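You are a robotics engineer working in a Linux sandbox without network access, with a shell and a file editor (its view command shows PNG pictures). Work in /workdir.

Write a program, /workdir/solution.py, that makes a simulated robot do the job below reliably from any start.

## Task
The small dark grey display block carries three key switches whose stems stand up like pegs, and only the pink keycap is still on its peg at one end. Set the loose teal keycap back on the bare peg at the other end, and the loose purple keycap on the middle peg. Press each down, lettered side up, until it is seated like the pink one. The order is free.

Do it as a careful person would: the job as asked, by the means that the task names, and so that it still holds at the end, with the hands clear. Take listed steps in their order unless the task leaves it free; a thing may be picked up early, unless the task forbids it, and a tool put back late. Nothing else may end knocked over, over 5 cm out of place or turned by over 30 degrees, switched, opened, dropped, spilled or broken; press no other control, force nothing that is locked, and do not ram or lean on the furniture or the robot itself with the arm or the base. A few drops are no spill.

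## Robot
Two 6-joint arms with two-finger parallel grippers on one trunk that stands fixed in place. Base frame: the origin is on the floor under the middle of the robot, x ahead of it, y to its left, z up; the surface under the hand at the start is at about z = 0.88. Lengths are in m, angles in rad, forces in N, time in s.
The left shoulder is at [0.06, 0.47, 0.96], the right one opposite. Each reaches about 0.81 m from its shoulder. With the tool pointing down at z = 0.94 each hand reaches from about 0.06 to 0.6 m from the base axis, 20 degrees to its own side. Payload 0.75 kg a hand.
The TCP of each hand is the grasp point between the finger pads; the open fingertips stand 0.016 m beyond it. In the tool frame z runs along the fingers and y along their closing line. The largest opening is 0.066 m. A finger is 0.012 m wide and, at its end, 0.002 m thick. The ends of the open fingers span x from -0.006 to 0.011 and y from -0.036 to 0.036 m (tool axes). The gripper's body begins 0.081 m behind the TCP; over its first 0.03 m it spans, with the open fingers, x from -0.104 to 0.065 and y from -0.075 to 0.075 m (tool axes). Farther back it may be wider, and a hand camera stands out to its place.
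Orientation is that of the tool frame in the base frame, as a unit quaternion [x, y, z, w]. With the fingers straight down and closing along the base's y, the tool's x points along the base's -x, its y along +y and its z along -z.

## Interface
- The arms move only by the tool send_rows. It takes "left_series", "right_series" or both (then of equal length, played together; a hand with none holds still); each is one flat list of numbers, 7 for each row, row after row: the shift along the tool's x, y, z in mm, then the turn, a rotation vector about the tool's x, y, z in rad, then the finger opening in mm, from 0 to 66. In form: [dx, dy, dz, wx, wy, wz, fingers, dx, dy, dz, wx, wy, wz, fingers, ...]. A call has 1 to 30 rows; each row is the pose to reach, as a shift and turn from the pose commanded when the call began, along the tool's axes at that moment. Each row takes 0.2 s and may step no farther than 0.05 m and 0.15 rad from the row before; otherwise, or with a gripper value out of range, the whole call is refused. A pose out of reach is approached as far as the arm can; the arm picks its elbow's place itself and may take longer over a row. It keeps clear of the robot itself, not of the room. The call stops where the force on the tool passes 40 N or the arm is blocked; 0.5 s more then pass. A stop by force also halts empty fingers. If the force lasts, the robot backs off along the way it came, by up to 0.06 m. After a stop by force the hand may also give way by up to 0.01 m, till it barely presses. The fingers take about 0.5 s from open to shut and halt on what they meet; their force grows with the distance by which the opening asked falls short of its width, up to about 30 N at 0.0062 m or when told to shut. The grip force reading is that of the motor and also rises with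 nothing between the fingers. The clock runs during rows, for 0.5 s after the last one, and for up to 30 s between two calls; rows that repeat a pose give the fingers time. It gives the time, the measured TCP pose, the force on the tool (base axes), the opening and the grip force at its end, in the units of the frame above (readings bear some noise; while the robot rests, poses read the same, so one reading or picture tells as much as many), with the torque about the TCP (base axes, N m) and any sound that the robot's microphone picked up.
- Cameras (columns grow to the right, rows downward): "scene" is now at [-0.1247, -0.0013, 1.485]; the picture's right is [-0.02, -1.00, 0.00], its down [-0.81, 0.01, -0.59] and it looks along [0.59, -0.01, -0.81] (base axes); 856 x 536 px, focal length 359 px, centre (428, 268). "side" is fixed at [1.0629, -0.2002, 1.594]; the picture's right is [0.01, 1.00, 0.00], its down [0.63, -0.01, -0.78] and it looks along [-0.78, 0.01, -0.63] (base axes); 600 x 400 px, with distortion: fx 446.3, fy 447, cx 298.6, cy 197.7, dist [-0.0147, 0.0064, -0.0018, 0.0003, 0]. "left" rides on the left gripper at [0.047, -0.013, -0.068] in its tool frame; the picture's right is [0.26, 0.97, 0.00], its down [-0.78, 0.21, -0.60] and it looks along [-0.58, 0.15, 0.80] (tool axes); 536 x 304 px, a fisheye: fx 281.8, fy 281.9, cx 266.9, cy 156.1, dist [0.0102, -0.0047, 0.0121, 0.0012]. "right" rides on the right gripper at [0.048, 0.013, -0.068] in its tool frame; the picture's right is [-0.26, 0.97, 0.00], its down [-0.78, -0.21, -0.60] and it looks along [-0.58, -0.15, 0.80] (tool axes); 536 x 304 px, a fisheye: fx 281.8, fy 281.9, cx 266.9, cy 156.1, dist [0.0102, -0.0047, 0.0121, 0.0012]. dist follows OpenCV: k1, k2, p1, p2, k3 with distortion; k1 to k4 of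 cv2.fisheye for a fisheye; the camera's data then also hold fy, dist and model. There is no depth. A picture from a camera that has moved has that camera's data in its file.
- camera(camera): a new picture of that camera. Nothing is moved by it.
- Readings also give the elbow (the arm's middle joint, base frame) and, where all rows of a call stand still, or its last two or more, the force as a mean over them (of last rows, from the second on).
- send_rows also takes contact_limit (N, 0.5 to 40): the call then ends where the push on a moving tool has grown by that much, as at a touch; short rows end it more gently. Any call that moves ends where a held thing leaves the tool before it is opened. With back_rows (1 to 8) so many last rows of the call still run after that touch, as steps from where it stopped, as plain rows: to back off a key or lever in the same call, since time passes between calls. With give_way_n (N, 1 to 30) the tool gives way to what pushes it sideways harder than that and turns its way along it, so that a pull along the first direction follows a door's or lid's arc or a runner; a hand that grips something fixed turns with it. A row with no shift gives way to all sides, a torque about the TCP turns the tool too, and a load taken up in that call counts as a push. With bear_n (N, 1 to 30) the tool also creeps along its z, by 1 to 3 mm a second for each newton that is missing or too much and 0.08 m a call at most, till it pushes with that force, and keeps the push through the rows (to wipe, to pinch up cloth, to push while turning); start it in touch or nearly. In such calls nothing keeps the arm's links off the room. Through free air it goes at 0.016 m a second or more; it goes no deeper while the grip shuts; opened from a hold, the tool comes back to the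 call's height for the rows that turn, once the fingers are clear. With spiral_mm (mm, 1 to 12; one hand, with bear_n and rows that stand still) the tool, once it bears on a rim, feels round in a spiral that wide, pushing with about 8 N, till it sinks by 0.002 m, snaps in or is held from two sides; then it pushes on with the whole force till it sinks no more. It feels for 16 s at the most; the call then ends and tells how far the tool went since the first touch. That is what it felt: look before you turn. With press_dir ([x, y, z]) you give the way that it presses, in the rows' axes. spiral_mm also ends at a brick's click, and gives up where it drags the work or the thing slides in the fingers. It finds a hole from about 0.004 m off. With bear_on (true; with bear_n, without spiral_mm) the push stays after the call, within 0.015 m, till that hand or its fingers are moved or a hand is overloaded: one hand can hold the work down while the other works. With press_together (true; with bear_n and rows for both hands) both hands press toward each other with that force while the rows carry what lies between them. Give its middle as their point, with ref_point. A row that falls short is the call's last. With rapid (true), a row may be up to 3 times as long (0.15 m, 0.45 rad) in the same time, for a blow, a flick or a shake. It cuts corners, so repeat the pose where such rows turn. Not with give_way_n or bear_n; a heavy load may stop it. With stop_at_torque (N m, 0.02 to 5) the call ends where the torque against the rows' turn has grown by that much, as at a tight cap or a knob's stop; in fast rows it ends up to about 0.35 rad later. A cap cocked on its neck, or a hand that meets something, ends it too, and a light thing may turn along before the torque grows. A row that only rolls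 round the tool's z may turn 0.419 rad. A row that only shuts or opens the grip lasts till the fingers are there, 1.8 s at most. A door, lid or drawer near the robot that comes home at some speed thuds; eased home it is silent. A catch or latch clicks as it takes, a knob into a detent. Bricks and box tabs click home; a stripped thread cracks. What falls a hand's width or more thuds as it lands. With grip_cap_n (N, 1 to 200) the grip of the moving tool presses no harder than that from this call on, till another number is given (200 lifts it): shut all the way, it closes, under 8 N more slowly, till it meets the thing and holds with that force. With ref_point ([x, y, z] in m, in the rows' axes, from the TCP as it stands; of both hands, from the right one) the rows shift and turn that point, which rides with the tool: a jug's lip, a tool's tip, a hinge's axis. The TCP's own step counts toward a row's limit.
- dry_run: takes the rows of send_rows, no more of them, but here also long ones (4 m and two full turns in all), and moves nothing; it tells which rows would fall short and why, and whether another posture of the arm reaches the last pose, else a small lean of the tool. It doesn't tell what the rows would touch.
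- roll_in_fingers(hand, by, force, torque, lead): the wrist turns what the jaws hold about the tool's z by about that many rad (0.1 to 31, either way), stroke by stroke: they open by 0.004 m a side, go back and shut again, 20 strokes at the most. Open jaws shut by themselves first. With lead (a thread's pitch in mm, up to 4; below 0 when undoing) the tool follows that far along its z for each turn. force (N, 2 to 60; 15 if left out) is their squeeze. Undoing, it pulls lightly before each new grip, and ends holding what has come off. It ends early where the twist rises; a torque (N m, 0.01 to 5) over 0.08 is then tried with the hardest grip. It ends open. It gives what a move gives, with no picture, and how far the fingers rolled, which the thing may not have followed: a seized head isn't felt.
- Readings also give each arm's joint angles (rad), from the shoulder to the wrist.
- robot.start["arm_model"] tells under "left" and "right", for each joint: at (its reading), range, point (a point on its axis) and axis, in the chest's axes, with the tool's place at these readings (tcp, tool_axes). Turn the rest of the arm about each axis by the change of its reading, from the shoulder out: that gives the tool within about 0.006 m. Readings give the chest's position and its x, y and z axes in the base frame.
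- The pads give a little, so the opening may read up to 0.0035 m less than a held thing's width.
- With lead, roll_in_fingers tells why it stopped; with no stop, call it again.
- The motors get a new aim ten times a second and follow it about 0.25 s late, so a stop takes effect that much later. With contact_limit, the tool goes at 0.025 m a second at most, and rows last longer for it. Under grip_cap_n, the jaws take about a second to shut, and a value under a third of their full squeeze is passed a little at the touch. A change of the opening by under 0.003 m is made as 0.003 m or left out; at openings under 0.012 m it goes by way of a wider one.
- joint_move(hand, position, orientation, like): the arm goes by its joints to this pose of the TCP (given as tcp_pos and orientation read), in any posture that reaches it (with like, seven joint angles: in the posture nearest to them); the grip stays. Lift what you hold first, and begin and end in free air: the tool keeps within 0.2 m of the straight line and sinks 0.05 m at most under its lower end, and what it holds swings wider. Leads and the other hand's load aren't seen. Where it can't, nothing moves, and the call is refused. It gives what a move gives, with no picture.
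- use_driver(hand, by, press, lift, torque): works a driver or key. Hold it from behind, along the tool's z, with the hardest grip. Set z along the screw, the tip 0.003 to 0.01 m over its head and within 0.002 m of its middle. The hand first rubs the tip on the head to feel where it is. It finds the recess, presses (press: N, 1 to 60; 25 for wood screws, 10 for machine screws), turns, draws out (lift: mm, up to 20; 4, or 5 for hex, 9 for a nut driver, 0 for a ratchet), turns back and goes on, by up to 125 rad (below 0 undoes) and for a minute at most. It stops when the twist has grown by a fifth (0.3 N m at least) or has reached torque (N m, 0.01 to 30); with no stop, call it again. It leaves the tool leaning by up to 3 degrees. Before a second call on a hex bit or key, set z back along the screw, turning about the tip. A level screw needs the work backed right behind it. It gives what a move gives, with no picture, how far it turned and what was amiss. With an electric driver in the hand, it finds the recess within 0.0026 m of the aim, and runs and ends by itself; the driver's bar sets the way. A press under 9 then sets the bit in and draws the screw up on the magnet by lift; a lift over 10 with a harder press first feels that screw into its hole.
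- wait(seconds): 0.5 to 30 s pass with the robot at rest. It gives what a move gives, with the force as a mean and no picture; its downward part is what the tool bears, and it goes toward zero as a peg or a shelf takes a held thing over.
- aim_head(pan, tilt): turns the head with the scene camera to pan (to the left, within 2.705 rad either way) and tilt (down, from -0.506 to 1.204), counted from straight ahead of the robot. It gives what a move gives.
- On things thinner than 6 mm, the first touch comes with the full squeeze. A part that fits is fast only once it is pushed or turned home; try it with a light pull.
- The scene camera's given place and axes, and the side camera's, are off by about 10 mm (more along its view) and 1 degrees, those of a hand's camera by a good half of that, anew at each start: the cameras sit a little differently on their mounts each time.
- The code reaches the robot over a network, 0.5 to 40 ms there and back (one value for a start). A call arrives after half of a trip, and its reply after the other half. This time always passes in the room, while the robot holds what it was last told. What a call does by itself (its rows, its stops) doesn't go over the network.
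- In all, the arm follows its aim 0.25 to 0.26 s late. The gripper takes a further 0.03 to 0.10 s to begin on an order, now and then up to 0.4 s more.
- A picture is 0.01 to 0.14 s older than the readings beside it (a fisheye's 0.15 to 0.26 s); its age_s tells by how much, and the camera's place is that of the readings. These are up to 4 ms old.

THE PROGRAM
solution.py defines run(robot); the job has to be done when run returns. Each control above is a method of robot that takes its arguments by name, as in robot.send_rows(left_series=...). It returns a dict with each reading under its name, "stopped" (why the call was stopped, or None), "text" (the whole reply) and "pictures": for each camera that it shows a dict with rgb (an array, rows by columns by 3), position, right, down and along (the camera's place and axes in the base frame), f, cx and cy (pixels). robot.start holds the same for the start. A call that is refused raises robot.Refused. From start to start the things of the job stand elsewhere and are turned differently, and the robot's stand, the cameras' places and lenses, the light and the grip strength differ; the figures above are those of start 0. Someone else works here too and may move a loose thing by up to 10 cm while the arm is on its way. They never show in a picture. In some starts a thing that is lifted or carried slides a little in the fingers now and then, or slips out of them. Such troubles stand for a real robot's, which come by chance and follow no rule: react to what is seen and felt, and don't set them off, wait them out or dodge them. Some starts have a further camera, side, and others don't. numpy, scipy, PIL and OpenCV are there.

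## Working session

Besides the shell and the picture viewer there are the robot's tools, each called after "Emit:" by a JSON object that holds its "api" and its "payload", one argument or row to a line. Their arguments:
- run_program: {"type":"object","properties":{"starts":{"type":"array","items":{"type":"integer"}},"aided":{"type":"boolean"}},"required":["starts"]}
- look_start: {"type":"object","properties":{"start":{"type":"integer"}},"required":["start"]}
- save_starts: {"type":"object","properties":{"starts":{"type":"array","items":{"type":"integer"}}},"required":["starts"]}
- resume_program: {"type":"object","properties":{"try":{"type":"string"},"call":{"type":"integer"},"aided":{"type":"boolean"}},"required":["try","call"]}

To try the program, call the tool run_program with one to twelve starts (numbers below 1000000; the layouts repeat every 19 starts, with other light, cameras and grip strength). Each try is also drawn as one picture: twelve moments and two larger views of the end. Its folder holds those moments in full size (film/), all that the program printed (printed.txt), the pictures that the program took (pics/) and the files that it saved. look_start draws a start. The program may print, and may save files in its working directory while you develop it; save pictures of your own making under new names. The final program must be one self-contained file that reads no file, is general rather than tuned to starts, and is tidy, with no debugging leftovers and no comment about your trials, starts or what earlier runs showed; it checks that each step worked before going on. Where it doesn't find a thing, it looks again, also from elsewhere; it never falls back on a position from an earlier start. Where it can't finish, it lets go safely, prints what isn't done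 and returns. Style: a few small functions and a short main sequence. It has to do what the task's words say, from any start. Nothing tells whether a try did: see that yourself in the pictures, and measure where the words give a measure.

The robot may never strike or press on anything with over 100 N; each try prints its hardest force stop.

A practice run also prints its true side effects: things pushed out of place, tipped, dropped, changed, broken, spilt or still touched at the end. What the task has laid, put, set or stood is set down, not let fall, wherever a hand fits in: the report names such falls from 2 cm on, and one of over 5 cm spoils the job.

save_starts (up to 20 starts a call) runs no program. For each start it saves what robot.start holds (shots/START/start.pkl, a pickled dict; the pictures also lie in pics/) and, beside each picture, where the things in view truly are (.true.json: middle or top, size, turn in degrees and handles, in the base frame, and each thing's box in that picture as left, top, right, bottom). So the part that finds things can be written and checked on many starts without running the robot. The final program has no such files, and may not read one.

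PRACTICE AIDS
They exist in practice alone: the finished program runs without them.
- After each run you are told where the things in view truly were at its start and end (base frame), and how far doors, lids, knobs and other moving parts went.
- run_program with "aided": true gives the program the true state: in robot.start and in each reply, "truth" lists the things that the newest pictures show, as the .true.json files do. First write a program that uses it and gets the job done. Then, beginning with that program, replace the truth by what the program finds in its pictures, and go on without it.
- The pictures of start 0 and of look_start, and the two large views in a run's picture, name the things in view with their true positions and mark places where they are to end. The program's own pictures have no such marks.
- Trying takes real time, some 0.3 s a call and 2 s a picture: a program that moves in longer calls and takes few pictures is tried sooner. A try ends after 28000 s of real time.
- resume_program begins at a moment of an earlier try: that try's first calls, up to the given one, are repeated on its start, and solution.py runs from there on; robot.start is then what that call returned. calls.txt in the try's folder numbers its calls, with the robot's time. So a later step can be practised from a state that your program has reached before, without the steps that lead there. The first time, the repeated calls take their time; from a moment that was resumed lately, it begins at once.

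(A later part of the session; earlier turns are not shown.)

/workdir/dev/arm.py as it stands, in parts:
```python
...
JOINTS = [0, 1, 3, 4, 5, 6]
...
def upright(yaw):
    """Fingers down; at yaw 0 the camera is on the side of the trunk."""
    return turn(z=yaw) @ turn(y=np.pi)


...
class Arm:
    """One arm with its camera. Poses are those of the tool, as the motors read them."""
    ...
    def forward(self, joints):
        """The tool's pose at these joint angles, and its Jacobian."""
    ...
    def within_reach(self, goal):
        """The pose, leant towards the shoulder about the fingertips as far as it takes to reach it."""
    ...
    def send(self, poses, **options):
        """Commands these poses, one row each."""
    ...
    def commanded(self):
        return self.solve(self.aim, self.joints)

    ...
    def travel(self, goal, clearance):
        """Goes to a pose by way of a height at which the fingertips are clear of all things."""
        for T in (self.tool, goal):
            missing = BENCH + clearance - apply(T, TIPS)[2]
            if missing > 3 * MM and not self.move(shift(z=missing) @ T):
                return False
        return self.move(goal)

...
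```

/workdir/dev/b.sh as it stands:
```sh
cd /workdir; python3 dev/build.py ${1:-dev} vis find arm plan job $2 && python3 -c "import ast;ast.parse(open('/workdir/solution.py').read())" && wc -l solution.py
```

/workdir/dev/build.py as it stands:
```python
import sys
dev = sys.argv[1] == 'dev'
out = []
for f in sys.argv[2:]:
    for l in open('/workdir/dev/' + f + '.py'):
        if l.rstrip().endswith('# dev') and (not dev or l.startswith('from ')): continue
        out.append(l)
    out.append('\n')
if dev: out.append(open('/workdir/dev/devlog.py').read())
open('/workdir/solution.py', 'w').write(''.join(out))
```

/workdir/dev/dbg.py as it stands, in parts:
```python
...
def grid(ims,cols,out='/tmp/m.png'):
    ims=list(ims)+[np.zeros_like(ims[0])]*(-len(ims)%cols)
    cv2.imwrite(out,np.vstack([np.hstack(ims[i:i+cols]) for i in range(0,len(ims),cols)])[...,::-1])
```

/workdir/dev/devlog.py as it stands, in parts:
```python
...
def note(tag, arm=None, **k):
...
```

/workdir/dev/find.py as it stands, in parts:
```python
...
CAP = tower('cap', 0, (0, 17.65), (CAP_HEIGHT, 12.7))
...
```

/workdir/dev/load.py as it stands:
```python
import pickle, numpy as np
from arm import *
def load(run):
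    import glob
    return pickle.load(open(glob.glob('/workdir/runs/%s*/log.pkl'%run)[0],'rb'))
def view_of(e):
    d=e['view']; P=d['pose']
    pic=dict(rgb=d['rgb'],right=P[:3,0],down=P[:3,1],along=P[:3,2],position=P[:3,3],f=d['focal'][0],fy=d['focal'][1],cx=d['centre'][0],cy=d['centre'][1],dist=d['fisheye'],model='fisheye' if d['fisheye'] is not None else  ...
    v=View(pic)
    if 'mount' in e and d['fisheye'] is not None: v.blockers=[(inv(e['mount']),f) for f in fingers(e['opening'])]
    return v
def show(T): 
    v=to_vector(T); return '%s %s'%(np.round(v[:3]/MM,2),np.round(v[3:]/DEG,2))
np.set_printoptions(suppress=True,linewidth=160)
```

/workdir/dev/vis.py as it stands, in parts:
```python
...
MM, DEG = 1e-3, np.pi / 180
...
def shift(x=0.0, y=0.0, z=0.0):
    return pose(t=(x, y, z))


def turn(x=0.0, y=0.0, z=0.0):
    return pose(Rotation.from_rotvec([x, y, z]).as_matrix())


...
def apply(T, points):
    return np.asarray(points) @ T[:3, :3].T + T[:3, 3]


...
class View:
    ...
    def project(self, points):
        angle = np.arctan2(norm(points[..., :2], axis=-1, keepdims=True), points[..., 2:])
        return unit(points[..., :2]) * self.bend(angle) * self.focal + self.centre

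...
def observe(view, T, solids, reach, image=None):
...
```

```bash
cd /workdir/dev && cat > x6.py <<'E'
def run(robot):
    arms=[Arm(robot,'left'),Arm(robot,'right')]
    arm=arms[0]
    for x,y in ((0.36,0.12),(0.49,0.06)):
        arm.travel(arm.within_reach(shift(x,y,0.99)@upright(0)),0.09)
        arm.send([arm.aim]*3)
        for j in range(5):
            q0=arm.commanded()
            for k in [*range(1,13),*range(11,-13,-1),*range(-11,1)]:
                q=q0.copy(); q[j]+=k*0.002
                arm.send([arm.forward(q)[0]])
                note('stair',arm,j=j,k=k,q=q)
E
sh b.sh dev x6
```

```text
929 solution.py
```

Emit:
{"api": "run_program", "payload": {
  "starts": [0]
}}

```text
start 0: the program ran to its end; ended at 370 s after 484 calls; force stops 0; side effects: none; picture: runs/015_start0/film.png
truly, at the start (base frame, m): keycap display block middle [0.481, 0.041, 0.893], turned -86.0 degrees; index card middle [0.43, -0.85, 0.88], turned -86.0 degrees; keycap middle [0.45, 0.2, 0.884], turned -90.0 degrees; blue-stem key switch middle [0.596, -0.59, 0.892], turned -71.0 degrees; keycap middle [0.483, 0.009, 0.911], turned -86.0 degrees; brown-stem key switch middle [0.597, -0.548, 0.892], turned -96.0 degrees; keycap middle [0.43, -0.02, 0.884], turned -90.0 degrees; red-stem key switch middle [0.597, -0.515, 0.892], turned -66.0 degrees; switch tray middle [0.615, -0.55, 0.889], turned -88.0 degrees; blue-stem key switch middle [0.635, -0.587, 0.892], turned -69.0 degrees; brown-stem key switch middle [0.634, -0.55, 0.892], turned -66.0 degrees; red-stem key switch middle [0.635, -0.512, 0.892], turned -91.0 degrees; ink pad middle [0.404, -1.01, 0.887], turned -90.0 degrees; parts scale middle [0.65, -0.86, 0.889],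 turned -90.0 degrees; blue test key middle [0.6, -0.408, 0.915], slid to -0.0 (shut 0.0, open 0.004); ink pad lid middle [0.477, -1.01, 0.882], turned to 180.0 degrees (shut 0.0, open 180.0)
truly, at the end (base frame, m): keycap display block middle [0.481, 0.041, 0.893], turned -86.0 degrees; keycap middle [0.483, 0.009, 0.911], turned -86.0 degrees; keycap middle [0.43, -0.02, 0.884], turned -90.0 degrees; keycap middle [0.45, 0.2, 0.884], turned -90.0 degrees; index card middle [0.43, -0.85, 0.88], turned -86.0 degrees; number-pad switch plate middle [0.75, 0.094, 0.881], turned -89.0 degrees; blue-stem key switch middle [0.596, -0.59, 0.892], turned -71.0 degrees; brown-stem key switch middle [0.597, -0.548, 0.892], turned -96.0 degrees; red-stem key switch middle [0.597, -0.515, 0.892], turned -66.0 degrees; switch tray middle [0.615, -0.55, 0.889], turned -88.0 degrees; short base plate middle [0.757, -0.086, 0.881], turned -91.0 degrees; blue-stem key switch middle [0.635, -0.587, 0.892], turned -69.0 degrees; brown-stem key switch middle [0.634, -0.55, 0.892], turned -66.0 degrees; divider strip middle [0.7, 0.243, 0.881], turned -91.0 degrees; red-stem key switch middle [0.635, -0.512, 0.892], turned -91.0 degrees; ink pad middle [0.404, -1.01, 0.887], turned -90.0 degrees
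truly, parts that move: blue test key slides from 0 (shut) to 4 (open) mm: -0 at the start, -0 to -0 on the way, -0 at the end; ink pad lid turns from 0 (shut) to 180 (open) degrees: 180 at the start, 180 to 180 on the way, 180 at the end
```

```bash
cd /workdir/dev && cat > t18.py <<'E'
from load import *
import sys
L=[e for e in load(sys.argv[1]) if e['tag']=='stair']
for b in range(len(L)//48):
    S=L[b*48:b*48+48]; j=S[0]['j']
    raw=np.array([e['reply']['left_joint angles'] for e in S])[:,JOINTS]*1000
    q=np.array([e['q'] for e in S])*1000
    print('joint',j,'q',q[0].round(0))
    print('  cmd ',' '.join('%3d'%(e['k']*2) for e in S))
    print('  act ',' '.join('%3d'%round(v) for v in raw[:,j]-q[-1,j]))
    for o in range(6):
        d=raw[:,o]-raw[0,o]
        if o!=j and np.abs(d).max()>1.5: print('   j%d '%o,' '.join('%3d'%round(v) for v in d))
E
python3 t18.py 015_start0
```

```text
joint 0 q [ 861.  368. 1310.    0. 1469.  857.]
  cmd    2   4   6   8  10  12  14  16  18  20  22  24  22  20  18  16  14  12  10   8   6   4   2   0  -2  -4  -6  -8 -10 -12 -14 -16 -18 -20 -22 -24 -22 -20 -18 -16 -14 -12 -10  -8  -6  -4  -2   0
  act    5   5   5   7  10  12  14  15  17  17  21  22  22  22  22  21  19  17  14  14  10  10   7   5   3   1  -2  -2  -4  -9 -11 -14 -16 -18 -18 -21 -21 -21 -19 -18 -16 -14 -13 -11 -11 -11  -7  -6
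   j1    0   0   0   0   0   0   0   0   1   1   1   1   1   1   1   1   1   1   1   3   3   3   3   3   3   3   3   3   3   3   3   5   5   5   5   5   5   5   5   5   5   5   7   7   7   7   7   7
   j2    0   0   3   5   7   7   8   8   8   8   8  10   8   8   8   8   8   8  10  10  10  10   8   8   8   8   8   8   8   8   8   8   8   8   8   8   8   8   8   8   8   8   7   7   7   7   7   7
   j3    0   0   0   0   0   0   0   0   0   0   0   0   0   0   0   0   0   0   0   0   0   0   0   0   0   0   0   0   0   2   2   4   4   4   4   4   4   4   4   4   4   4   4   4   5   5   5   5
   j4    0   0  -7  -7  -9  -9  -9  -9  -9  -9  -9  -9  -9  -9  -9  -9  -9  -9  -9  -9  -9  -9  -9  -9  -9  -9  -9  -9  -7  -7  -9  -9  -9  -9  -9  -9  -9  -9  -9  -7  -7  -7  -5  -5  -7  -7  -7  -7
   j5    0   0  -4  -4  -4  -2   0  -2  -2  -2  -2  -2  -2  -2  -5  -5  -4  -4  -4  -4  -5  -5  -5  -5  -7  -5  -5  -5  -5  -5  -5  -5  -9 -11  -7  -7  -7  -5  -4  -5  -5  -5  -5  -4  -7  -7  -7  -7
joint 1 q [ 859.  370. 1310.    0. 1469.  857.]
  cmd    2   4   6   8  10  12  14  16  18  20  22  24  22  20  18  16  14  12  10   8   6   4   2   0  -2  -4  -6  -8 -10 -12 -14 -16 -18 -20 -22 -24 -22 -20 -18 -16 -14 -12 -10  -8  -6  -4  -2   0
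  act   -1  -1  -1  -1  -1   0   0   7   7   7   7  12  14  14  14  14  14  14  14  14  14  14  14  14  14  14  14  14  14  14  12  12  12  12   9   6   6   6   6   4   4   4   4   4   4   4   4   4
   j0    0   0   2   2   6   6   6   6   6   6   6   6   6   6   6   6   6   6   6   6   6   6   6   6   6   7   7   7   6   6   6   7   6   7   7   7   6   6   6   6   6   6   6   6   6   6   6   6
   j2    0   0   0   1   1   1   1   1   1   3   5   5   5   3   3   3   3   3   3   3   3   3   3   3   3   1   1   1   1   1   1   0   0   0   0   0   1   1   1   0   0   0   0   0   0   0   1   3
   j3    0   0   0   0  -5  -5  -5  -5  -5  -5  -5  -5  -5  -5  -1  -1  -1  -1  -1  -1   0   0  -1  -1  -1  -1  -1   0  -1  -1  -1  -1  -1  -3  -3  -3  -3  -3  -3  -3  -3  -3  -1  -1  -1  -1  -1  -1
   j4    0   0  -4  -4  -7  -5  -5  -4  -4  -4  -7  -5  -5  -2  -2  -2  -4  -4  -4  -2  -2  -2  -2  -2  -2   0   2   2  -5  -5  -4  -2   0   0  -4  -4  -5  -5  -4  -4  -4  -4  -2  -4  -4  -4  -4  -7
   j5    0   0   0   0   4   4   4   4   4   4   4   4   4   4   4   4   4   4   4   4   4   4   4   4   4   4   4   4   2   2   2   2   2   2   2   2   2   2   2   2   2   2   2   2   2   2   2   2
joint 2 q [ 859.  368. 1312.    0. 1469.  857.]
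  cmd    2   4   6   8  10  12  14  16  18  20  22  24  22  20  18  16  14  12  10   8   6   4   2   0  -2  -4  -6  -8 -10 -12 -14 -16 -18 -20 -22 -24 -22 -20 -18 -16 -14 -12 -10  -8  -6  -4  -2   0
  act    1   2   2   2   8   8   8   9  15  15  15  15  15  15  15  15  15  15  11   9   9   4   4   2   2   1   1  -1  -4  -4 -10 -10 -10 -10 -18 -18 -18 -18 -18 -18 -17 -17 -11  -6  -3  -3  -3  -3
   j1    0   0   0   0   0   0   0   0  -2   0   0   0   0   0   0   0   0   0   0   0   0   0   0   0   0   0   0   0   0   0   0   0   0   0   0   0   0   0   0   0   0   0   0   0  -2   0   0   0
   j3    0   0   0   0   0   0   0   0   0   0   0   0   0   0  -2  -2  -2  -2  -2   0   0   1   0   0   0   1   1   1   1   1   1   0   0   0   0   0  -2  -2  -2  -2   1   1   1   1   1   1   1   1
   j4    0   7   5   2  -2   2   2   2   0   3   5   5   5   5   5   5   5   5   9   5   5   9   5   3   3   5   2   2   3   3   7   3   2   3   7   7   2   2   2   2   2   2   0  -4  -7   3   3   3
   j5    0   0   0   0   0   0   0   0   0   0   0   0   0   0   0   0   0   0   0  -2  -2  -2  -2  -2  -2  -2  -2  -2  -2  -2  -2  -2  -2  -2  -2  -2  -2  -2  -2  -2  -4  -4  -4  -4  -4  -4  -4  -4
joint 3 q [ 859.  368. 1310.    2. 1469.  857.]
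  cmd    2   4   6   8  10  12  14  16  18  20  22  24  22  20  18  16  14  12  10   8   6   4   2   0  -2  -4  -6  -8 -10 -12 -14 -16 -18 -20 -22 -24 -22 -20 -18 -16 -14 -12 -10  -8  -6  -4  -2   0
  act    3   3   3   5   5   5  14  14  14  14  21  23  24  24  17  17  16  16  16  10  10  10  10   3   3   3  -9  -9  -9  -9  -9  -9  -9 -21 -21 -21 -21 -21 -21 -21 -14 -12 -12 -12 -12  -5  -5  -5
   j2    0   0   2   0   0   0   0   0   0   0   0   0   0   0   0   0   0   0  -1  -1   0   0   0   0   0   0   0   0   0   0   0   0   0   0   0   0   0   0   2   2   2   2   2   2   2   2   4   4
   j4    0   0   0   0   2   2   0   0   0   0   0  -3  -3  -1   2   2   2   2   2   4   2   2   2   4   2   2   2   2   2   2   2   2   2   2   2   2   2   2   0  -1  -1  -1  -1  -1  -1  -1  -1  -1
   j5    0   0   2   2   2   2   6   6   6   6   6   6   6   6   4   4   4   4   4   4   4   4   2   2   2   2   2   2   2   2   2   2   2   4   4   4   4   4   4   4   4   4   4   4   4   4   4   4
joint 4 q [ 859.  368. 1310.    0. 1471.  857.]
  cmd    2   4   6   8  10  12  14  16  18  20  22  24  22  20  18  16  14  12  10   8   6   4   2   0  -2  -4  -6  -8 -10 -12 -14 -16 -18 -20 -22 -24 -22 -20 -18 -16 -14 -12 -10  -8  -6  -4  -2   0
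  act    4   4   4   4   4   9   9   9   9  20  20  20  20  20  20  23  16  16  16  16   9   9   9   9   2   2   2   2 -12 -12 -12 -12 -12 -12 -19 -19 -20 -20 -22 -13 -13 -15  -8  -8  -6  -6  -6   4
   j2    0   0   0   0   2   2   2   2   2   2   2   2   0   0   0   0   0   0   0   0   0   0  -2  -2  -2  -2  -2  -2   0   0   0   0  -2  -2  -2  -2  -2  -2   0  -2  -2   0   0  -2  -2  -2   0   0
   j3    0   0   0   0   0   0   0   0   0   0   0   0   0   0   0   0   2   2   2   2   5   4   4   4   5   5   5   5   4   4   4   4   4   4   5   5   5   5   5   5   5   5   5   5   5   5   5   5
joint 0 q [ 760.  849.  477.   -0. 1636.  757.]
  cmd    2   4   6   8  10  12  14  16  18  20  22  24  22  20  18  16  14  12  10   8   6   4   2   0  -2  -4  -6  -8 -10 -12 -14 -16 -18 -20 -22 -24 -22 -20 -18 -16 -14 -12 -10  -8  -6  -4  -2   0
  act    3   3   5   6   8  12  12  13  17  19  20  22  22  22  20  17  17  15  12  10   8   6   3   3   3  -1  -1  -4  -4  -8 -11 -13 -14 -16 -20 -23 -23 -23 -21 -18 -14 -14 -13  -9  -9  -8  -4  -1
   j1    0   0   0   5   1   3  12  17  15  12  10   1   1   7   5   8   8  17  10  12  14  14   8  10  12  12  12   8   1   0   0  -6  -4  -2   0   0   0   1   0   3   3   5   5   5  15  14  14  12
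   j2    0   5   3  -4   3   0 -19 -25 -25 -18 -12  12  12   5   7  -2   0 -25 -12 -14 -16 -18  -7 -11 -11 -11 -11  -4  26  31  28  49  45  42  38  38  36  35  36  28  28  23  24  23 -14 -11 -11  -9
   j3    0   0   0   0   0   0   0   0   0   0   0   0   0   0   2   3   0   0   3   3   3   5   5   0   0   0   0   0   0   0   0   0   0   3   5   5   5   5   5   3   2   2   2   2   2   2   2   2
   j4    0  -2  -2   1  -2   0  15  19  19  15  12  -6  -7  -4  -4   1   3  17  10  12  12  14   8  10  10  10  10   5 -13 -16 -14 -27 -25 -21 -18 -20 -18 -16 -16 -11 -11  -9  -9  -9  12  10  10  10
   j5    0  -6  -6  -6  -6  -2  -4  -4  -4  -4  -2  -2  -2  -6  -6  -6  -6  -7  -7  -7  -7  -7  -9  -6  -6  -6  -6  -7  -6  -6  -4  -6  -9  -6  -6  -6  -6  -6  -6  -6  -6  -6  -6  -4  -4  -4  -4  -4
joint 1 q [ 758.  851.  477.   -0. 1636.  757.]
  cmd    2   4   6   8  10  12  14  16  18  20  22  24  22  20  18  16  14  12  10   8   6   4   2   0  -2  -4  -6  -8 -10 -12 -14 -16 -18 -20 -22 -24 -22 -20 -18 -16 -14 -12 -10  -8  -6  -4  -2   0
  act   25  18  15  13  18  17  13  10  13  10  10   8  17  24  22  25  29  31  34  22  24  27  34  34  34  39  41  24  22  22  25  29  20  20  27  27  20  17  18  15  13  18  15  25  18  15  15  24
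   j2    0  16  30  32  21  26  39  56  52  61  59  63  52  40  42  39  28  25  12  52  47  35  14  -2   5  -7 -10  51  49  47  37  26  45  42  26  18  30  42  37  47  54  44  45  18  30  42  40  18
   j3    0   0   0   0   0   0   0   0   0   0   0   0   0   0   0   0   0   0   0   0   0   0   0   0   0   0   0   0   0   0   0   0   0   0   0   1   1   1   1   1   1  -2  -2  -2  -2  -2  -2  -2
   j4    0  -9 -19 -21 -16 -18 -26 -37 -33 -37 -37 -40 -33 -21 -21 -18 -14 -11  -2 -26 -26 -18  -4   2   2   9  10 -23 -23 -23 -16  -7 -23 -21 -11  -7 -16 -26 -23 -30 -35 -26 -28  -9 -16 -26 -26 -11
   j5    0   0   0   0   0   0   0   0   0   0   0   0   0   0   0   0   0   0   0   0   0   0   0   0   0   0   0   0   0   0   0   0   2   2   0   2   2   2   2   2   2   0   0   0   0   0   0   0
joint 2 q [ 758.  849.  479.   -0. 1636.  757.]
  cmd    2   4   6   8  10  12  14  16  18  20  22  24  22  20  18  16  14  12  10   8   6   4   2   0  -2  -4  -6  -8 -10 -12 -14 -16 -18 -20 -22 -24 -22 -20 -18 -16 -14 -12 -10  -8  -6  -4  -2   0
  act  -16 -14 -14  -4  -1   6   5   6  -6  -2  10  13  13   1  -1  -8 -14  -6  -4 -13 -25 -11 -37 -39 -13 -35 -60 -62 -37 -42 -48 -39 -44 -49 -69 -62 -62 -58 -32 -28 -42 -32 -25 -14 -37 -37 -23 -28
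   j0    0   0   0   2   2   2   2   2   2   2   2   2   2   2   2   2   2   2   2   2   2   2   2   2   2   2   2   2   2   2   2   2   0   0   0   0   0   0   0   0   0   0   0   0   0   0   0   0
   j1    0   0   0  -2  -2  -4  -4  -4   2   0  -5  -5  -5   0   2   3   5   0   0   3   9   2  12  12   2  10  19  19   9  10  14   9  12  14  16  16  16  14   5   3  10   5   2   0   9   9   2   5
   j3    0   0   0   0   0   0   0   0   3   2   2   2   2   2   2   2   2   2   2   2   2   2   2   2   2   2   2   2   2   2   2   2   2   2   2   2   2   2   2   2   3   3   3   3   3   3   3   3
   j4    0  -2  -2  -7  -9 -11 -11 -11   5   5  -5  -9  -9   2   3   7  12   3   2   7  16   3  16  17  -2   9  24  24   7   9  12   5   9  12  16  16  16  14  -4  -7   9   2  -4  -9   9   9   2   5
   j5    0   0   0   0   0   0   0   0   0   0   0   2   2   0   0   0   0   2   2   2   2   2   2   2   2   2   0   0   2   2   2   2   2   2   2   2   0   0   2   2   0   0   2   2   0   0   2   0
joint 3 q [ 758.  849.  477.    2. 1636.  757.]
  cmd    2   4   6   8  10  12  14  16  18  20  22  24  22  20  18  16  14  12  10   8   6   4   2   0  -2  -4  -6  -8 -10 -12 -14 -16 -18 -20 -22 -24 -22 -20 -18 -16 -14 -12 -10  -8  -6  -4  -2   0
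  act    3   3   3   9   9   9  12  14  17  17  17  21  21  21  21  17  16  16  16  12  12   9   9   9   5   2   2  -2  -2  -7  -7 -10 -10 -14 -16 -16 -16 -16 -16 -16 -16 -10 -10 -10 -10  -5  -5  -2
   j1    0   2   7   2   2  -7  -3  -3  -2  -2  -7  -3  -3  -3  -3  -3   0   0   0  -5  -3  -5  -5  -9  -9  -9  -5  -7  -5  -5  -3  -5  -5  -9  -5  -9  -9  -7  -7  -7  -7  -7  -7 -10 -10  -9 -10  -9
   j2    0  -4 -13  -4  -4  22  15  15  10  10  19  12  12  12  12  14   5   5   5  14  12  17  17  24  24  24  19  22  19  17  14  17  17  26  17  24  24  22  22  20  20  20  20  29  29  27  29  26
   j4    0   5  11   5   5 -10  -7  -7  -5  -5  -9  -5  -5  -5  -5  -7  -2  -2  -3  -7  -7 -10  -9 -14 -14 -14 -10 -12 -10 -10  -9 -10 -10 -16 -12 -16 -16 -14 -14 -14 -14 -14 -14 -17 -17 -17 -17 -16
   j5    0   0   0  -2  -2  -2  -2  -2   0   0   0   0   0   0   0  -2  -2  -2  -2  -2  -2  -2  -2  -2  -2  -2  -2  -2  -2  -3  -3  -3  -3  -3  -3  -3  -3  -3  -3  -3  -3  -3  -3  -3  -3  -3  -2  -2
joint 4 q [ 758.  849.  477.   -0. 1638.  757.]
  cmd    2   4   6   8  10  12  14  16  18  20  22  24  22  20  18  16  14  12  10   8   6   4   2   0  -2  -4  -6  -8 -10 -12 -14 -16 -18 -20 -22 -24 -22 -20 -18 -16 -14 -12 -10  -8  -6  -4  -2   0
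  act   13  15   6  31  26  26  29  33  24  26  26  26  26  26  33  33  43  20  19  24  24  26  36  36  36  36  13  13  13   1  13  13   1   6   6 -11  -4  -8  -9  -6  -9  -9  -9  -4  12   5   5  13
   j0    0   0   0   0   0   0   0   0   0   0   0   2   2   2   2   2   2   2   2   2   2   2   2   2   2   2   2   2   2   2   2   2   2   2   2   2   2   2   2   2   2   2   2   2   2   2   2   2
   j1    0   0  -8   6  -1  -1   2   2  -5  -3  -3  -3  -3  -3   2   2   7  -5  -5   0   0   0  13  13  13  13   2   2   2  -3   7   7   4   7   9  -1   6   0  -3   0  -3  -3  -3  -3   4  -3  -3   2
   j2    0   0  15 -25 -12 -11  -9 -14   0   0   0   0   0   0  -9  -9 -26   7   5  -5  -5 -11 -42 -42 -44 -44 -16 -16 -16  -5 -26 -26 -16 -23 -26  -4 -14  -5   0  -5   2   2   5   5 -12   3   3  -5
   j3    0   0   0   0   0   0   0   0   0   0   0   0   0   0   0   0   0   0   0   0   0   0   0   0   2   2   5   5   5   2   2   4   4   4   4   4   4   4   4   4   4   4   4   4   4   4   4   4
```

```bash
cd /workdir/dev && cat > x6.py <<'E'
def run(robot):
    arms=[Arm(robot,'left'),Arm(robot,'right')]
    arm=arms[0]
    A=arm.within_reach(shift(0.49,0.06,0.99)@upright(0))
    arm.travel(A,0.09); arm.send([A]*3)
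    for k in range(10):
        arm.send([A]); note('stair',arm,j='same',k=k)
    for k in range(12):
        arm.send([shift(-0.01,0.01,0.02)@A]*2+[A]*2); note('stair',arm,j='cycle',k=k)
    for name,d in (('x',(1,0,0)),('y',(0,1,0))):
      for k in [*range(0,-20,-1),*range(-20,21),*range(20,-1,-1)]:
        arm.send([shift(*np.array(d)*k*0.1*MM)@A]); note('stair',arm,j=name,k=k)
    for k in [*range(0,-20,-1),*range(-20,21),*range(20,-1,-1)]:
        arm.send([A@turn(y=k*0.0005)]); note('stair',arm,j='pitch',k=k)
E
sh b.sh dev x6; cat > t18.py <<'E'
from load import *
import sys,itertools
L=[e for e in load(sys.argv[1]) if e['tag']=='stair']
for j,S in itertools.groupby(L,key=lambda e:e['j']):
    S=list(S)
    raw=np.array([e['reply']['left_joint angles'] for e in S])[:,JOINTS]*1000
    print(j,raw[0])
    for a in range(0,len(S),41):
      print('   k  ',' '.join('%3d'%(e['k']) for e in S[a:a+41]))
      for o in range(6):
        d=raw[:,o]-raw[0,o]
        if np.abs(d).max()>2.5: print('   j%d '%o,' '.join('%3d'%round(v) for v in d[a:a+41]))
E
```

```text
931 solution.py
```

Emit:
{"api": "run_program", "payload": {
  "starts": [0]
}}

```text
start 0: the program ran to its end; ended at 213 s after 270 calls; force stops 0; side effects: none; picture: runs/016_start0/film.png
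truly, at the start (base frame, m): keycap display block middle [0.481, 0.041, 0.893], turned -86.0 degrees; index card middle [0.43, -0.85, 0.88], turned -86.0 degrees; keycap middle [0.45, 0.2, 0.884], turned -90.0 degrees; blue-stem key switch middle [0.596, -0.59, 0.892], turned -71.0 degrees; keycap middle [0.483, 0.009, 0.911], turned -86.0 degrees; brown-stem key switch middle [0.597, -0.548, 0.892], turned -96.0 degrees; keycap middle [0.43, -0.02, 0.884], turned -90.0 degrees; red-stem key switch middle [0.597, -0.515, 0.892], turned -66.0 degrees; switch tray middle [0.615, -0.55, 0.889], turned -88.0 degrees; blue-stem key switch middle [0.635, -0.587, 0.892], turned -69.0 degrees; brown-stem key switch middle [0.634, -0.55, 0.892], turned -66.0 degrees; red-stem key switch middle [0.635, -0.512, 0.892], turned -91.0 degrees; ink pad middle [0.404, -1.01, 0.887], turned -90.0 degrees; parts scale middle [0.65, -0.86, 0.889], turned -90.0 degrees; blue test key middle [0.6, -0.408, 0.915], slid to -0.0 (shut 0.0, open 0.004); ink pad lid middle [0.477, -1.01, 0.882], turned to 180.0 degrees (shut 0.0, open 180.0)
truly, at the end (base frame, m): keycap display block middle [0.481, 0.041, 0.893], turned -86.0 degrees; keycap middle [0.483, 0.009, 0.911], turned -86.0 degrees; keycap middle [0.43, -0.02, 0.884], turned -90.0 degrees; keycap middle [0.45, 0.2, 0.884], turned -90.0 degrees; index card middle [0.43, -0.85, 0.88], turned -86.0 degrees; number-pad switch plate middle [0.75, 0.094, 0.881], turned -89.0 degrees; blue-stem key switch middle [0.596, -0.59, 0.892], turned -71.0 degrees; brown-stem key switch middle [0.597, -0.548, 0.892], turned -96.0 degrees; red-stem key switch middle [0.597, -0.515, 0.892], turned -66.0 degrees; switch tray middle [0.615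, -0.55, 0.889], turned -88.0 degrees; short base plate middle [0.757, -0.086, 0.881], turned -91.0 degrees; blue-stem key switch middle [0.635, -0.587, 0.892], turned -69.0 degrees; brown-stem key switch middle [0.634, -0.55, 0.892], turned -66.0 degrees; divider strip middle [0.7, 0.243, 0.881], turned -91.0 degrees; red-stem key switch middle [0.635, -0.512, 0.892], turned -91.0 degrees; ink pad middle [0.404, -1.01, 0.887], turned -90.0 degrees
truly, parts that move: blue test key slides from 0 (shut) to 4 (open) mm: -0 at the start, -0 to -0 on the way, -0 at the end; ink pad lid turns from 0 (shut) to 180 (open) degrees: 180 at the start, 180 to 180 on the way, 180 at the end
```

```bash
cd /workdir/dev && python3 t18.py 016_start0
```

```text
same [ 761.  880.  410.    5. 1669.  759.]
   k     0   1   2   3   4   5   6   7   8   9
   j2    0   0   0   0   0   5   7   7   7   7
cycle [ 759.  838.  485.    7. 1642.  759.]
   k     0   1   2   3   4   5   6   7   8   9  10  11
   j1    0   8  47  15   3   5   8  -2  12   0  10   5
   j2    0 -21 -103 -31  -7 -12 -21  11 -31   0 -26 -17
   j3    0   0   0   0   0   0  -4  -4  -4  -4  -4  -4
   j4    0   9  51  18   6   6   4  -8   7  -5   7   7
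x [ 761.  845.  466.    3. 1649.  759.]
   k     0  -1  -2  -3  -4  -5  -6  -7  -8  -9 -10 -11 -12 -13 -14 -15 -16 -17 -18 -19 -20 -19 -18 -17 -16 -15 -14 -13 -12 -11 -10  -9  -8  -7  -6  -5  -4  -3  -2  -1   0
   j1    0   0   0   0   1   1   1   1   1   1   1   1   1   0   0   0  -2  -2   0   0   0   0   0   0   0   3   3  -2  -2   0   0   7   3   3   3   3   5   8   8  10  10
   j2    0   0   0   0   0   0   0   0   0   0   0   3   3   9   9   9  16  17  14  14  16  16  16  16  17   9   7  23  23  17  17   0   9   9   9   7   7  -9  -9 -10 -10
   j4    0   0  -3  -3  -3  -3  -3  -3  -5  -5  -5  -7  -7 -10 -10 -10 -14 -14 -12 -14 -14 -14 -14 -14 -14 -10 -10 -19 -19 -17 -17  -5  -8 -10 -10  -8  -8  -1  -1  -1  -1
   k     1   2   3   4   5   6   7   8   9  10  11  12  13  14  15  16  17  18  19  20  20  19  18  17  16  15  14  13  12  11  10   9   8   7   6   5   4   3   2   1   0
   j1   10  10  10  10  10  14  14  14  14  17  17  19  19  19  19  19  24  24  24  24  24  24  26  26  26  28  28  24  26  21  21  21  15  15  15  15  15  17  15  15  15
   j2  -10 -10 -10 -10  -9 -16 -17 -17 -17 -21 -23 -26 -26 -28 -28 -28 -38 -38 -40 -40 -40 -42 -42 -42 -42 -45 -45 -40 -42 -31 -31 -31 -17 -16 -16 -16 -16 -14 -14 -12 -12
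   j4   -1  -1  -1  -1  -1   2   2   2   2   6   6   7   7   9   9   9  14  14  14  14  14  14  14  14  14  18  18  14  14   9   9   9   2   2   2   2   2   2   0   0   0
y [ 761.  862.  454.    2. 1649.  759.]
   k     0  -1  -2  -3  -4  -5  -6  -7  -8  -9 -10 -11 -12 -13 -14 -15 -16 -17 -18 -19 -20 -19 -18 -17 -16 -15 -14 -13 -12 -11 -10  -9  -8  -7  -6  -5  -4  -3  -2  -1   0
   j1    0   0   0   0   0   0   0   0   0   0   0   5   5   5   5   5   5   5   5   5  12   7   7   5   5   5   5   4   4   4   5   5   5  -2   2   2   2  -2  -2  -2  -2
   j2    0  -2   0   0   0   0   0   0   0   0   0 -11  -9  -9  -9 -11 -11 -11 -11 -11 -30 -16 -16 -14 -14 -14 -14  -9  -7  -9 -11 -11 -11   7   3   3   3  12  14  14  14
   j4    0   0   0   0   0   0   0   0   0   0   0   6   4   4   6   6   6   6   6   6  16   9   9   9   9   9   9   6   6   6   7   7   7  -3  -1  -1  -1  -7  -7  -7  -7
   k     1   2   3   4   5   6   7   8   9  10  11  12  13  14  15  16  17  18  19  20  20  19  18  17  16  15  14  13  12  11  10   9   8   7   6   5   4   3   2   1   0
   j1   -3  -3  -3  -3  -3  -3  -3  -3  -7  -7  -7  -5  -5  -5  -9  -7  -7  -7  -7  -9  -9  -9  -9  -9  -9  -9  -7  -7  -5  -2  -2   0  -5  -5  -7  -2  -2  -2  -2  -2  -2
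   j2   14  15  15  15  15  17  17  17  38  36  36  31  31  31  36  35  35  35  35  35  35  35  35  35  35  35  31  31  28  15  12  12  22  22  22  12  12  12  10  10  10
   j4   -7  -8  -8  -8  -8  -8  -8  -8 -21 -19 -19 -17 -17 -17 -21 -19 -19 -19 -19 -19 -19 -19 -19 -19 -19 -19 -17 -17 -15  -7  -5  -5 -10 -10 -10  -5  -5  -5  -5  -5  -5
pitch [ 761.  860.  464.    2. 1644.  759.]
   k     0  -1  -2  -3  -4  -5  -6  -7  -8  -9 -10 -11 -12 -13 -14 -15 -16 -17 -18 -19 -20 -19 -18 -17 -16 -15 -14 -13 -12 -11 -10  -9  -8  -7  -6  -5  -4  -3  -2  -1   0
   j1    0   0   0   0   0   0   0   4   2   6   6  -7  -7  -7  -1  -5  -3  -1  -1  -3  -3  -3  -3  -3  -3  -3  -3  -3  -3  -3  -3  -3  -3  -3  -5  -5  -5  -5  -5  -7  -7
   j2    0   0   0  -1  -1  -1  -1  -7  -3 -12 -12  28  28  28  16  23  18  11  11  14  12  12  12  12  12  12  12  11  11  11  11  11  11  11  16  16  16  16  14  21  21
   j3    0   0   0   0   0   0   0   0   0   0   0  -4  -4  -4  -4  -4  -4  -4  -4  -4  -4  -4  -4  -5  -5  -5  -5  -5  -5  -5  -5  -5  -5  -5  -5  -5  -5  -5  -5   0   0
   j4    0   0   0   0   0   0   0   4   2   5   5 -17 -19 -19 -12 -14 -12  -9  -9 -10 -10 -10 -10 -10 -10 -10 -10 -10 -10 -10 -10 -10 -10 -10 -12 -14 -14 -14 -12 -16 -16
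   k     1   2   3   4   5   6   7   8   9  10  11  12  13  14  15  16  17  18  19  20  20  19  18  17  16  15  14  13  12  11  10   9   8   7   6   5   4   3   2   1   0
   j1   -3  -1   0   0   0   0   0   0   0   0   2   2   2   2   6  37  28  28  28  25  27  37  37  23  23  20  20  20  20  20  20  23  23  23  23  23  18  14  16  16  16
   j2   12   7   7   5   5   5   4   4   4   4  -1  -1  -1  -1 -10 -103 -73 -73 -71 -64 -64 -87 -87 -56 -54 -45 -43 -43 -43 -42 -42 -50 -50 -50 -50 -50 -36 -26 -29 -29 -28
   j3    0   0   0   0   0   0   0   1   1   1   1   1   1   1   1   5   5   5   5   5   5   5   5   5   5   5   5   5   5   5   5   5   7   7   7   7   1   1   1   1   1
   j4   -7  -3  -3  -3  -2  -2  -2  -2  -2  -2   0   0   2   2   7  54  44  44  44  40  40  51  52  33  32  28  26  26  26  26  26  30  30  30  32  32  21  14  16  16  16
```

```bash
cd /workdir/dev && cat dbg.py; cat > t19.py <<'E'
from load import *
from dbg import *
ims=[]
for run,i in (('014_start1',108),('014_start0',167),('014_start0',178),('014_start0',160)):
    L=load(run); v=view_of(L[i]); T=inv(v.pose)@L[i+1]['T']
    seen=observe(v,T,[CAP],1.5)
    e=np.sum((v.project(apply(T,seen[0]))-seen[1])*seen[2],1)
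    print(run,i,L[i+1]['agree'],[(int(n),int((seen[5]==n).sum()),round(float(np.median(e[seen[5]==n])),2),round(float(np.median(seen[3][seen[5]==n])),2)) for n in np.unique(seen[5])])
    c=v.project(T[:3,3]).astype(int); s=8
    im=cv2.resize((255*(v.image[c[1]-40:c[1]+55,c[0]-50:c[0]+50]/255)**.7).astype(np.uint8),None,fx=s,fy=s,interpolation=cv2.INTER_CUBIC)
    for p in v.project(apply(T,seen[0])): cv2.circle(im,tuple(((p-[c[0]-50,c[1]-40]+.5)*s).astype(int)),1,(0,255,0),-1)
    ims.append(im)
grid(ims,2)
E
python3 t19.py; cat ../shots/1/pics/000_scene.true.json | head -c 1200
```

```text
from vis import *
def draw(view,T,solids,scale=3,img=None,col=(255,255,0)):
    if img is None: img=cv2.resize(view.image.astype(np.uint8),None,fx=scale,fy=scale,interpolation=cv2.INTER_CUBIC)
    for e in outline(view,T,solids,True):
        for p in (view.project(apply(T,e[1]))+0.5)*scale-0.5: cv2.circle(img,tuple(np.round(p*16).astype(int)),12,col,-1,cv2.LINE_AA,4)
    return img
def grid(ims,cols,out='/tmp/m.png'):
    ims=list(ims)+[np.zeros_like(ims[0])]*(-len(ims)%cols)
    cv2.imwrite(out,np.vstack([np.hstack(ims[i:i+cols]) for i in range(0,len(ims),cols)])[...,::-1])
014_start1 108 0.6833333333333333 [(0, 18, -0.39, 0.96), (1, 23, 0.15, 0.92), (4, 13, -0.01, 0.17), (5, 17, -0.27, 0.42), (6, 12, -1.32, 0.94), (7, 15, 0.13, 0.97), (8, 5, -1.01, 0.97), (9, 9, 1.12, 0.28), (10, 8, -0.4, 0.65)]
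014_start0 167 0.7419354838709677 [(0, 16, -0.24, 0.85), (1, 25, 0.13, 0.97), (2, 17, -0.39, 0.97), (5, 18, -1.0, 0.41), (6, 11, 0.28, 0.88), (7, 16, 0.11, 0.99), (8, 5, 1.77, 0.98), (9, 10, 1.59, 0.87), (10, 10, -0.18, 0.77), (11, 5, 0.77, 0.97)]
014_start0 178 0.6986301369863014 [(1, 28, 0.14, 0.84), (2, 19, -0.99, 0.83), (4, 13, -1.91, 0.93), (5, 21, -0.44, 0.6), (6, 13, -0.09, 0.65), (7, 18, -0.04, 0.99), (9, 11, -0.09, 0.56), (10, 13, 0.49, 0.4), (11, 7, 0.45, 0.99)]
014_start0 160 0.9166666666666666 [(1, 5, 0.06, 0.98), (2, 10, -0.05, 0.97), (4, 11, -0.15, 0.93), (5, 14, 0.07, 0.92), (6, 11, -0.24, 0.84), (7, 13, 0.08, 0.97), (9, 5, 0.21, 0.92), (11, 3, 0.86, 0.98)]
{"time_s": 0.0, "things": [{"name": "keycap display block", "centre": [0.319, 0.061, 0.893], "size": [0.1, 0.04, 0.026], "yaw": -79.0, "tilt": 0, "foot_top_z": [0.88, 0.906], "box": [286, 306, 351, 349]}, {"name": "keycap", "centre": [0.325, 0.03, 0.911], "size": [0.018, 0.018, 0.009], "yaw": -79.0, "tilt": 0, "foot_top_z": [0.907, 0.916], "box": [329, 306, 342, 319]}, {"name": "keycap", "centre": [0.38, -0.07, 0.884], "size": [0.018, 0.018, 0.009], "yaw": -90.0, "tilt": 0, "foot_top_z": [0.88, 0.889], "box": [384, 281, 395, 291]}, {"name": "keycap", "centre": [0.4, 0.15, 0.884], "size": [0.018, 0.018, 0.009], "yaw": -90.0, "tilt": 0, "foot_top_z": [0.88, 0.889], "box": [260, 295, 270, 307]}, {"name": "divider strip", "centre": [0.65, 0.193, 0.881], "size": [0.136, 0.129, 0.003], "yaw": -91.0, "tilt": 0, "foot_top_z": [0.88, 0.883], "box": [212, 197, 277, 240]}, {"name": "red test key", "centre": [0.55, -0.386, 0.915], "handles": [[0.55, -0.386, 0.921]], "moves": "slides", "axis": [0.0, 0.0, -1.0], "now": -0.0, "shut_open": [0.0, 0.004], "box": [514, 187, 524, 193]}]}Traceback (most recent call last):
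  File "/workdir/dev/t19.py", line 10, in <module>
    im=cv2.resize((255*(v.image[c[1]-40:c[1]+55,c[0]-50:c[0]+50]/255)**.7).astype(np.uint8),None,fx=s,fy=s,interpolation=cv2.INTER_CUBIC)
cv2.error: OpenCV(4.12.0) /io/opencv/modules/imgproc/src/resize.cpp:4208: error: (-215:Assertion failed) !ssize.empty() in function 'resize'
```

View /tmp/m.png

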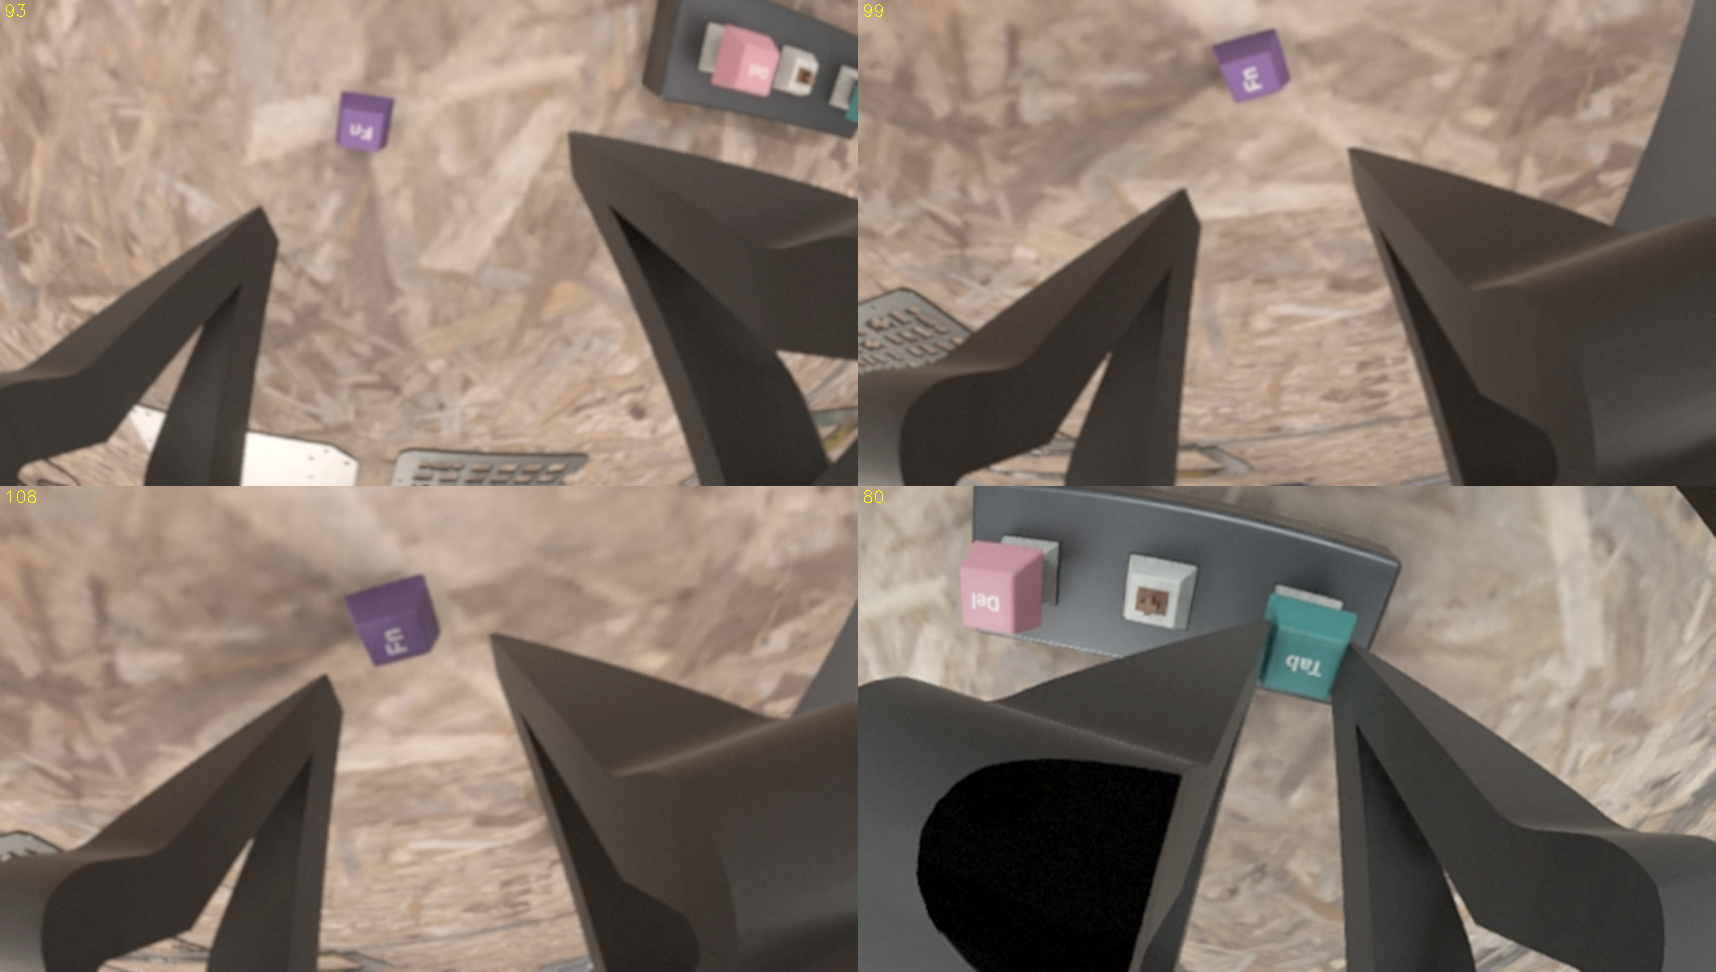

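```bash
cd /workdir/dev && sed -i 's/v.image\[c\[1\]-40:c\[1\]+55,c\[0\]-50:c\[0\]+50\]/np.pad(v.image,((60,60),(60,60),(0,0)))[c[1]+20:c[1]+115,c[0]+10:c[0]+110]/' t19.py && python3 t19.py >/dev/null; cat geom2.py | head -70
```

```text
import sys; sys.path.insert(0,'dev')
from vis import *
from dbg import *
import pickle
from scipy.optimize import least_squares
np.set_printoptions(precision=2,suppress=True,linewidth=200)
L=[l for l in pickle.load(open('runs/003_start1/log.pkl','rb')) if l['r'].get('pictures')]
L2=[l for l in pickle.load(open('runs/002_start1/log.pkl','rb')) if l['r'].get('pictures')]
W=shift(0.319,0.061,0.88)@turn(z=-79*DEG); WC=shift(.4,.15,.88)@turn(z=-90*DEG)
names='H bw bl ch hb ht h0 h1 cz cH cb ct'.split()
g0=np.array([15,40,100,1.2,14.6,10.8,15.6,21.4,26.5,8.6,18,12.8])
def model(g,what):
    H,bw,bl,c,hb,ht,h0,h1,cz,cH,cb,ct=g
    if what=='cap': return [tower('cap',0,(0,cb),(cH,ct))]
    return [Solid('block',[(0,-bl/2,bl/2,-bw/2,bw/2),(H-c,-bl/2,bl/2,-bw/2,bw/2),(H,c-bl/2,bl/2-c,c-bw/2,bw/2-c)])]+[tower('housing',x,(h0,hb),(h1,ht)) for x in(-32,0,32)]+[tower('cap',32,(cz,cb),(cz+cH,ct))]+[tower('stem',x,(h1,6),(h1+4.4,4)) for x in (-32,0)]
views=[];Ts=[];what=[]
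st=pickle.load(open('shots/1/start.pkl','rb')); M=inv(pose(Rotation.from_quat(st['left_orientation']).as_matrix(),st['left_tcp_pos']))@View(st['pictures']['left']).pose
Mt=shift(-.0085,.001,.006)@M
for n,l in enumerate(L+L2[2:3]+L2[7:9]+L2[10:]):
    v=View(l['r']['pictures']['left']); v.blockers=[(inv(Mt),f) for f in fingers(.066)]
    w='blk' if n<9 or n>14 else 'cap'
    hsv=cv2.cvtColor(v.image.astype(np.uint8),cv2.COLOR_RGB2HSV).astype(int)
    pink=((hsv[...,0]>160)&(hsv[...,0]<176)&(hsv[...,1]>60)&(hsv[...,2]>70))
    red=(((hsv[...,0]>176)|(hsv[...,0]<4))&(hsv[...,1]>140)&(hsv[...,2]>70))
    teal=(abs(hsv[...,0]-88)<10)&(hsv[...,1]>90)
    T=inv(v.pose@inv(M)@Mt)@(W if w=='blk' else WC); uv=[]
    P=np.array([[.032,0,.031],[-.032,0,.023]] if w=='blk' else [[0,0,.004]])
    for m,p in zip((pink,red) if w=='blk' else (teal,),P):
        k,lab,s,c=cv2.connectedComponentsWithStats(m.astype(np.uint8)); near=norm(c[1:]-v.project(apply(T,p)),axis=1)<45
        uv.append(c[1+np.argmax(s[1:,4]*near)])
    r=least_squares(lambda x:np.r_[(v.project(apply(T@from_vector(x),P))-uv).ravel()/3,x[:3]/.005,x[3:]/.02],np.zeros(6))
    T,q=fit(v,T@from_vector(r.x),model(g0,w),[.01]*3+[.05]*3,(8,6,4,3,2,1.5)); print(n,w,round(q,2),end='; ')
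    if q>.5: views.append(v);Ts.append(T);what.append(w)
g=g0.copy(); sc=np.array([1e-3]*3+[.01]*3)
for reach in (2,2,1.5,1.5):
    Ms=[observe(v,T,model(g,w),reach) for v,T,w in zip(views,Ts,what)]
    def res(x):
        S={w:model(g+x[:len(g)],w) for w in ('blk','cap')}; out=[]
        C={w:[(s.corners,np.array(s.edges)) for s in S[w]] for w in S}
        for i,(v,T,w,(_,u,n,wt,k,e,t)) in enumerate(zip(views,Ts,what,Ms)):
            P=np.zeros((len(k),3))
            for kk in set(k):
                c,E=C[w][kk]; m=k==kk; P[m]=c[E[e[m],0]]*(1-t[m,None])+c[E[e[m],1]]*t[m,None]
            out.append(np.sum((v.project(apply(T@from_vector(x[len(g)+6*i:][:6]*sc),P))-u)*n,1)*np.sqrt(wt))
        return np.r_[np.concatenate(out),(g+x[:len(g)]-g0)*np.r_[10,[0.3]*11]]
    r=least_squares(res,np.zeros(len(g)+6*len(views)),loss='cauchy',f_scale=.4,max_nfev=10)
    Ts=[T@from_vector(r.x[len(g)+6*i:][:6]*sc) for i,T in enumerate(Ts)]
    g=g+r.x[:len(g)]
    print(reach,dict(zip(names,np.round(g,2).tolist())),np.median(np.abs(r.fun)))
ims=[]
for v,T,w in zip(views,Ts,what):
    Wd=W if w=='blk' else WC
    E=v.pose@inv(M)@Mt@T@inv(Wd); print(w,(apply(E,Wd[:3,3])-Wd[:3,3])*1000,to_vector(E)[3:]/DEG,fit(v,T,model(g,w),[.01]*3+[.05]*3,(1.5,))[1].round(2))
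    ims.append(draw(v,T,model(g,w),3)[:500,3*150:3*390])
grid([ims[i] for i in (0,3,4,9,10,11)],2)
```

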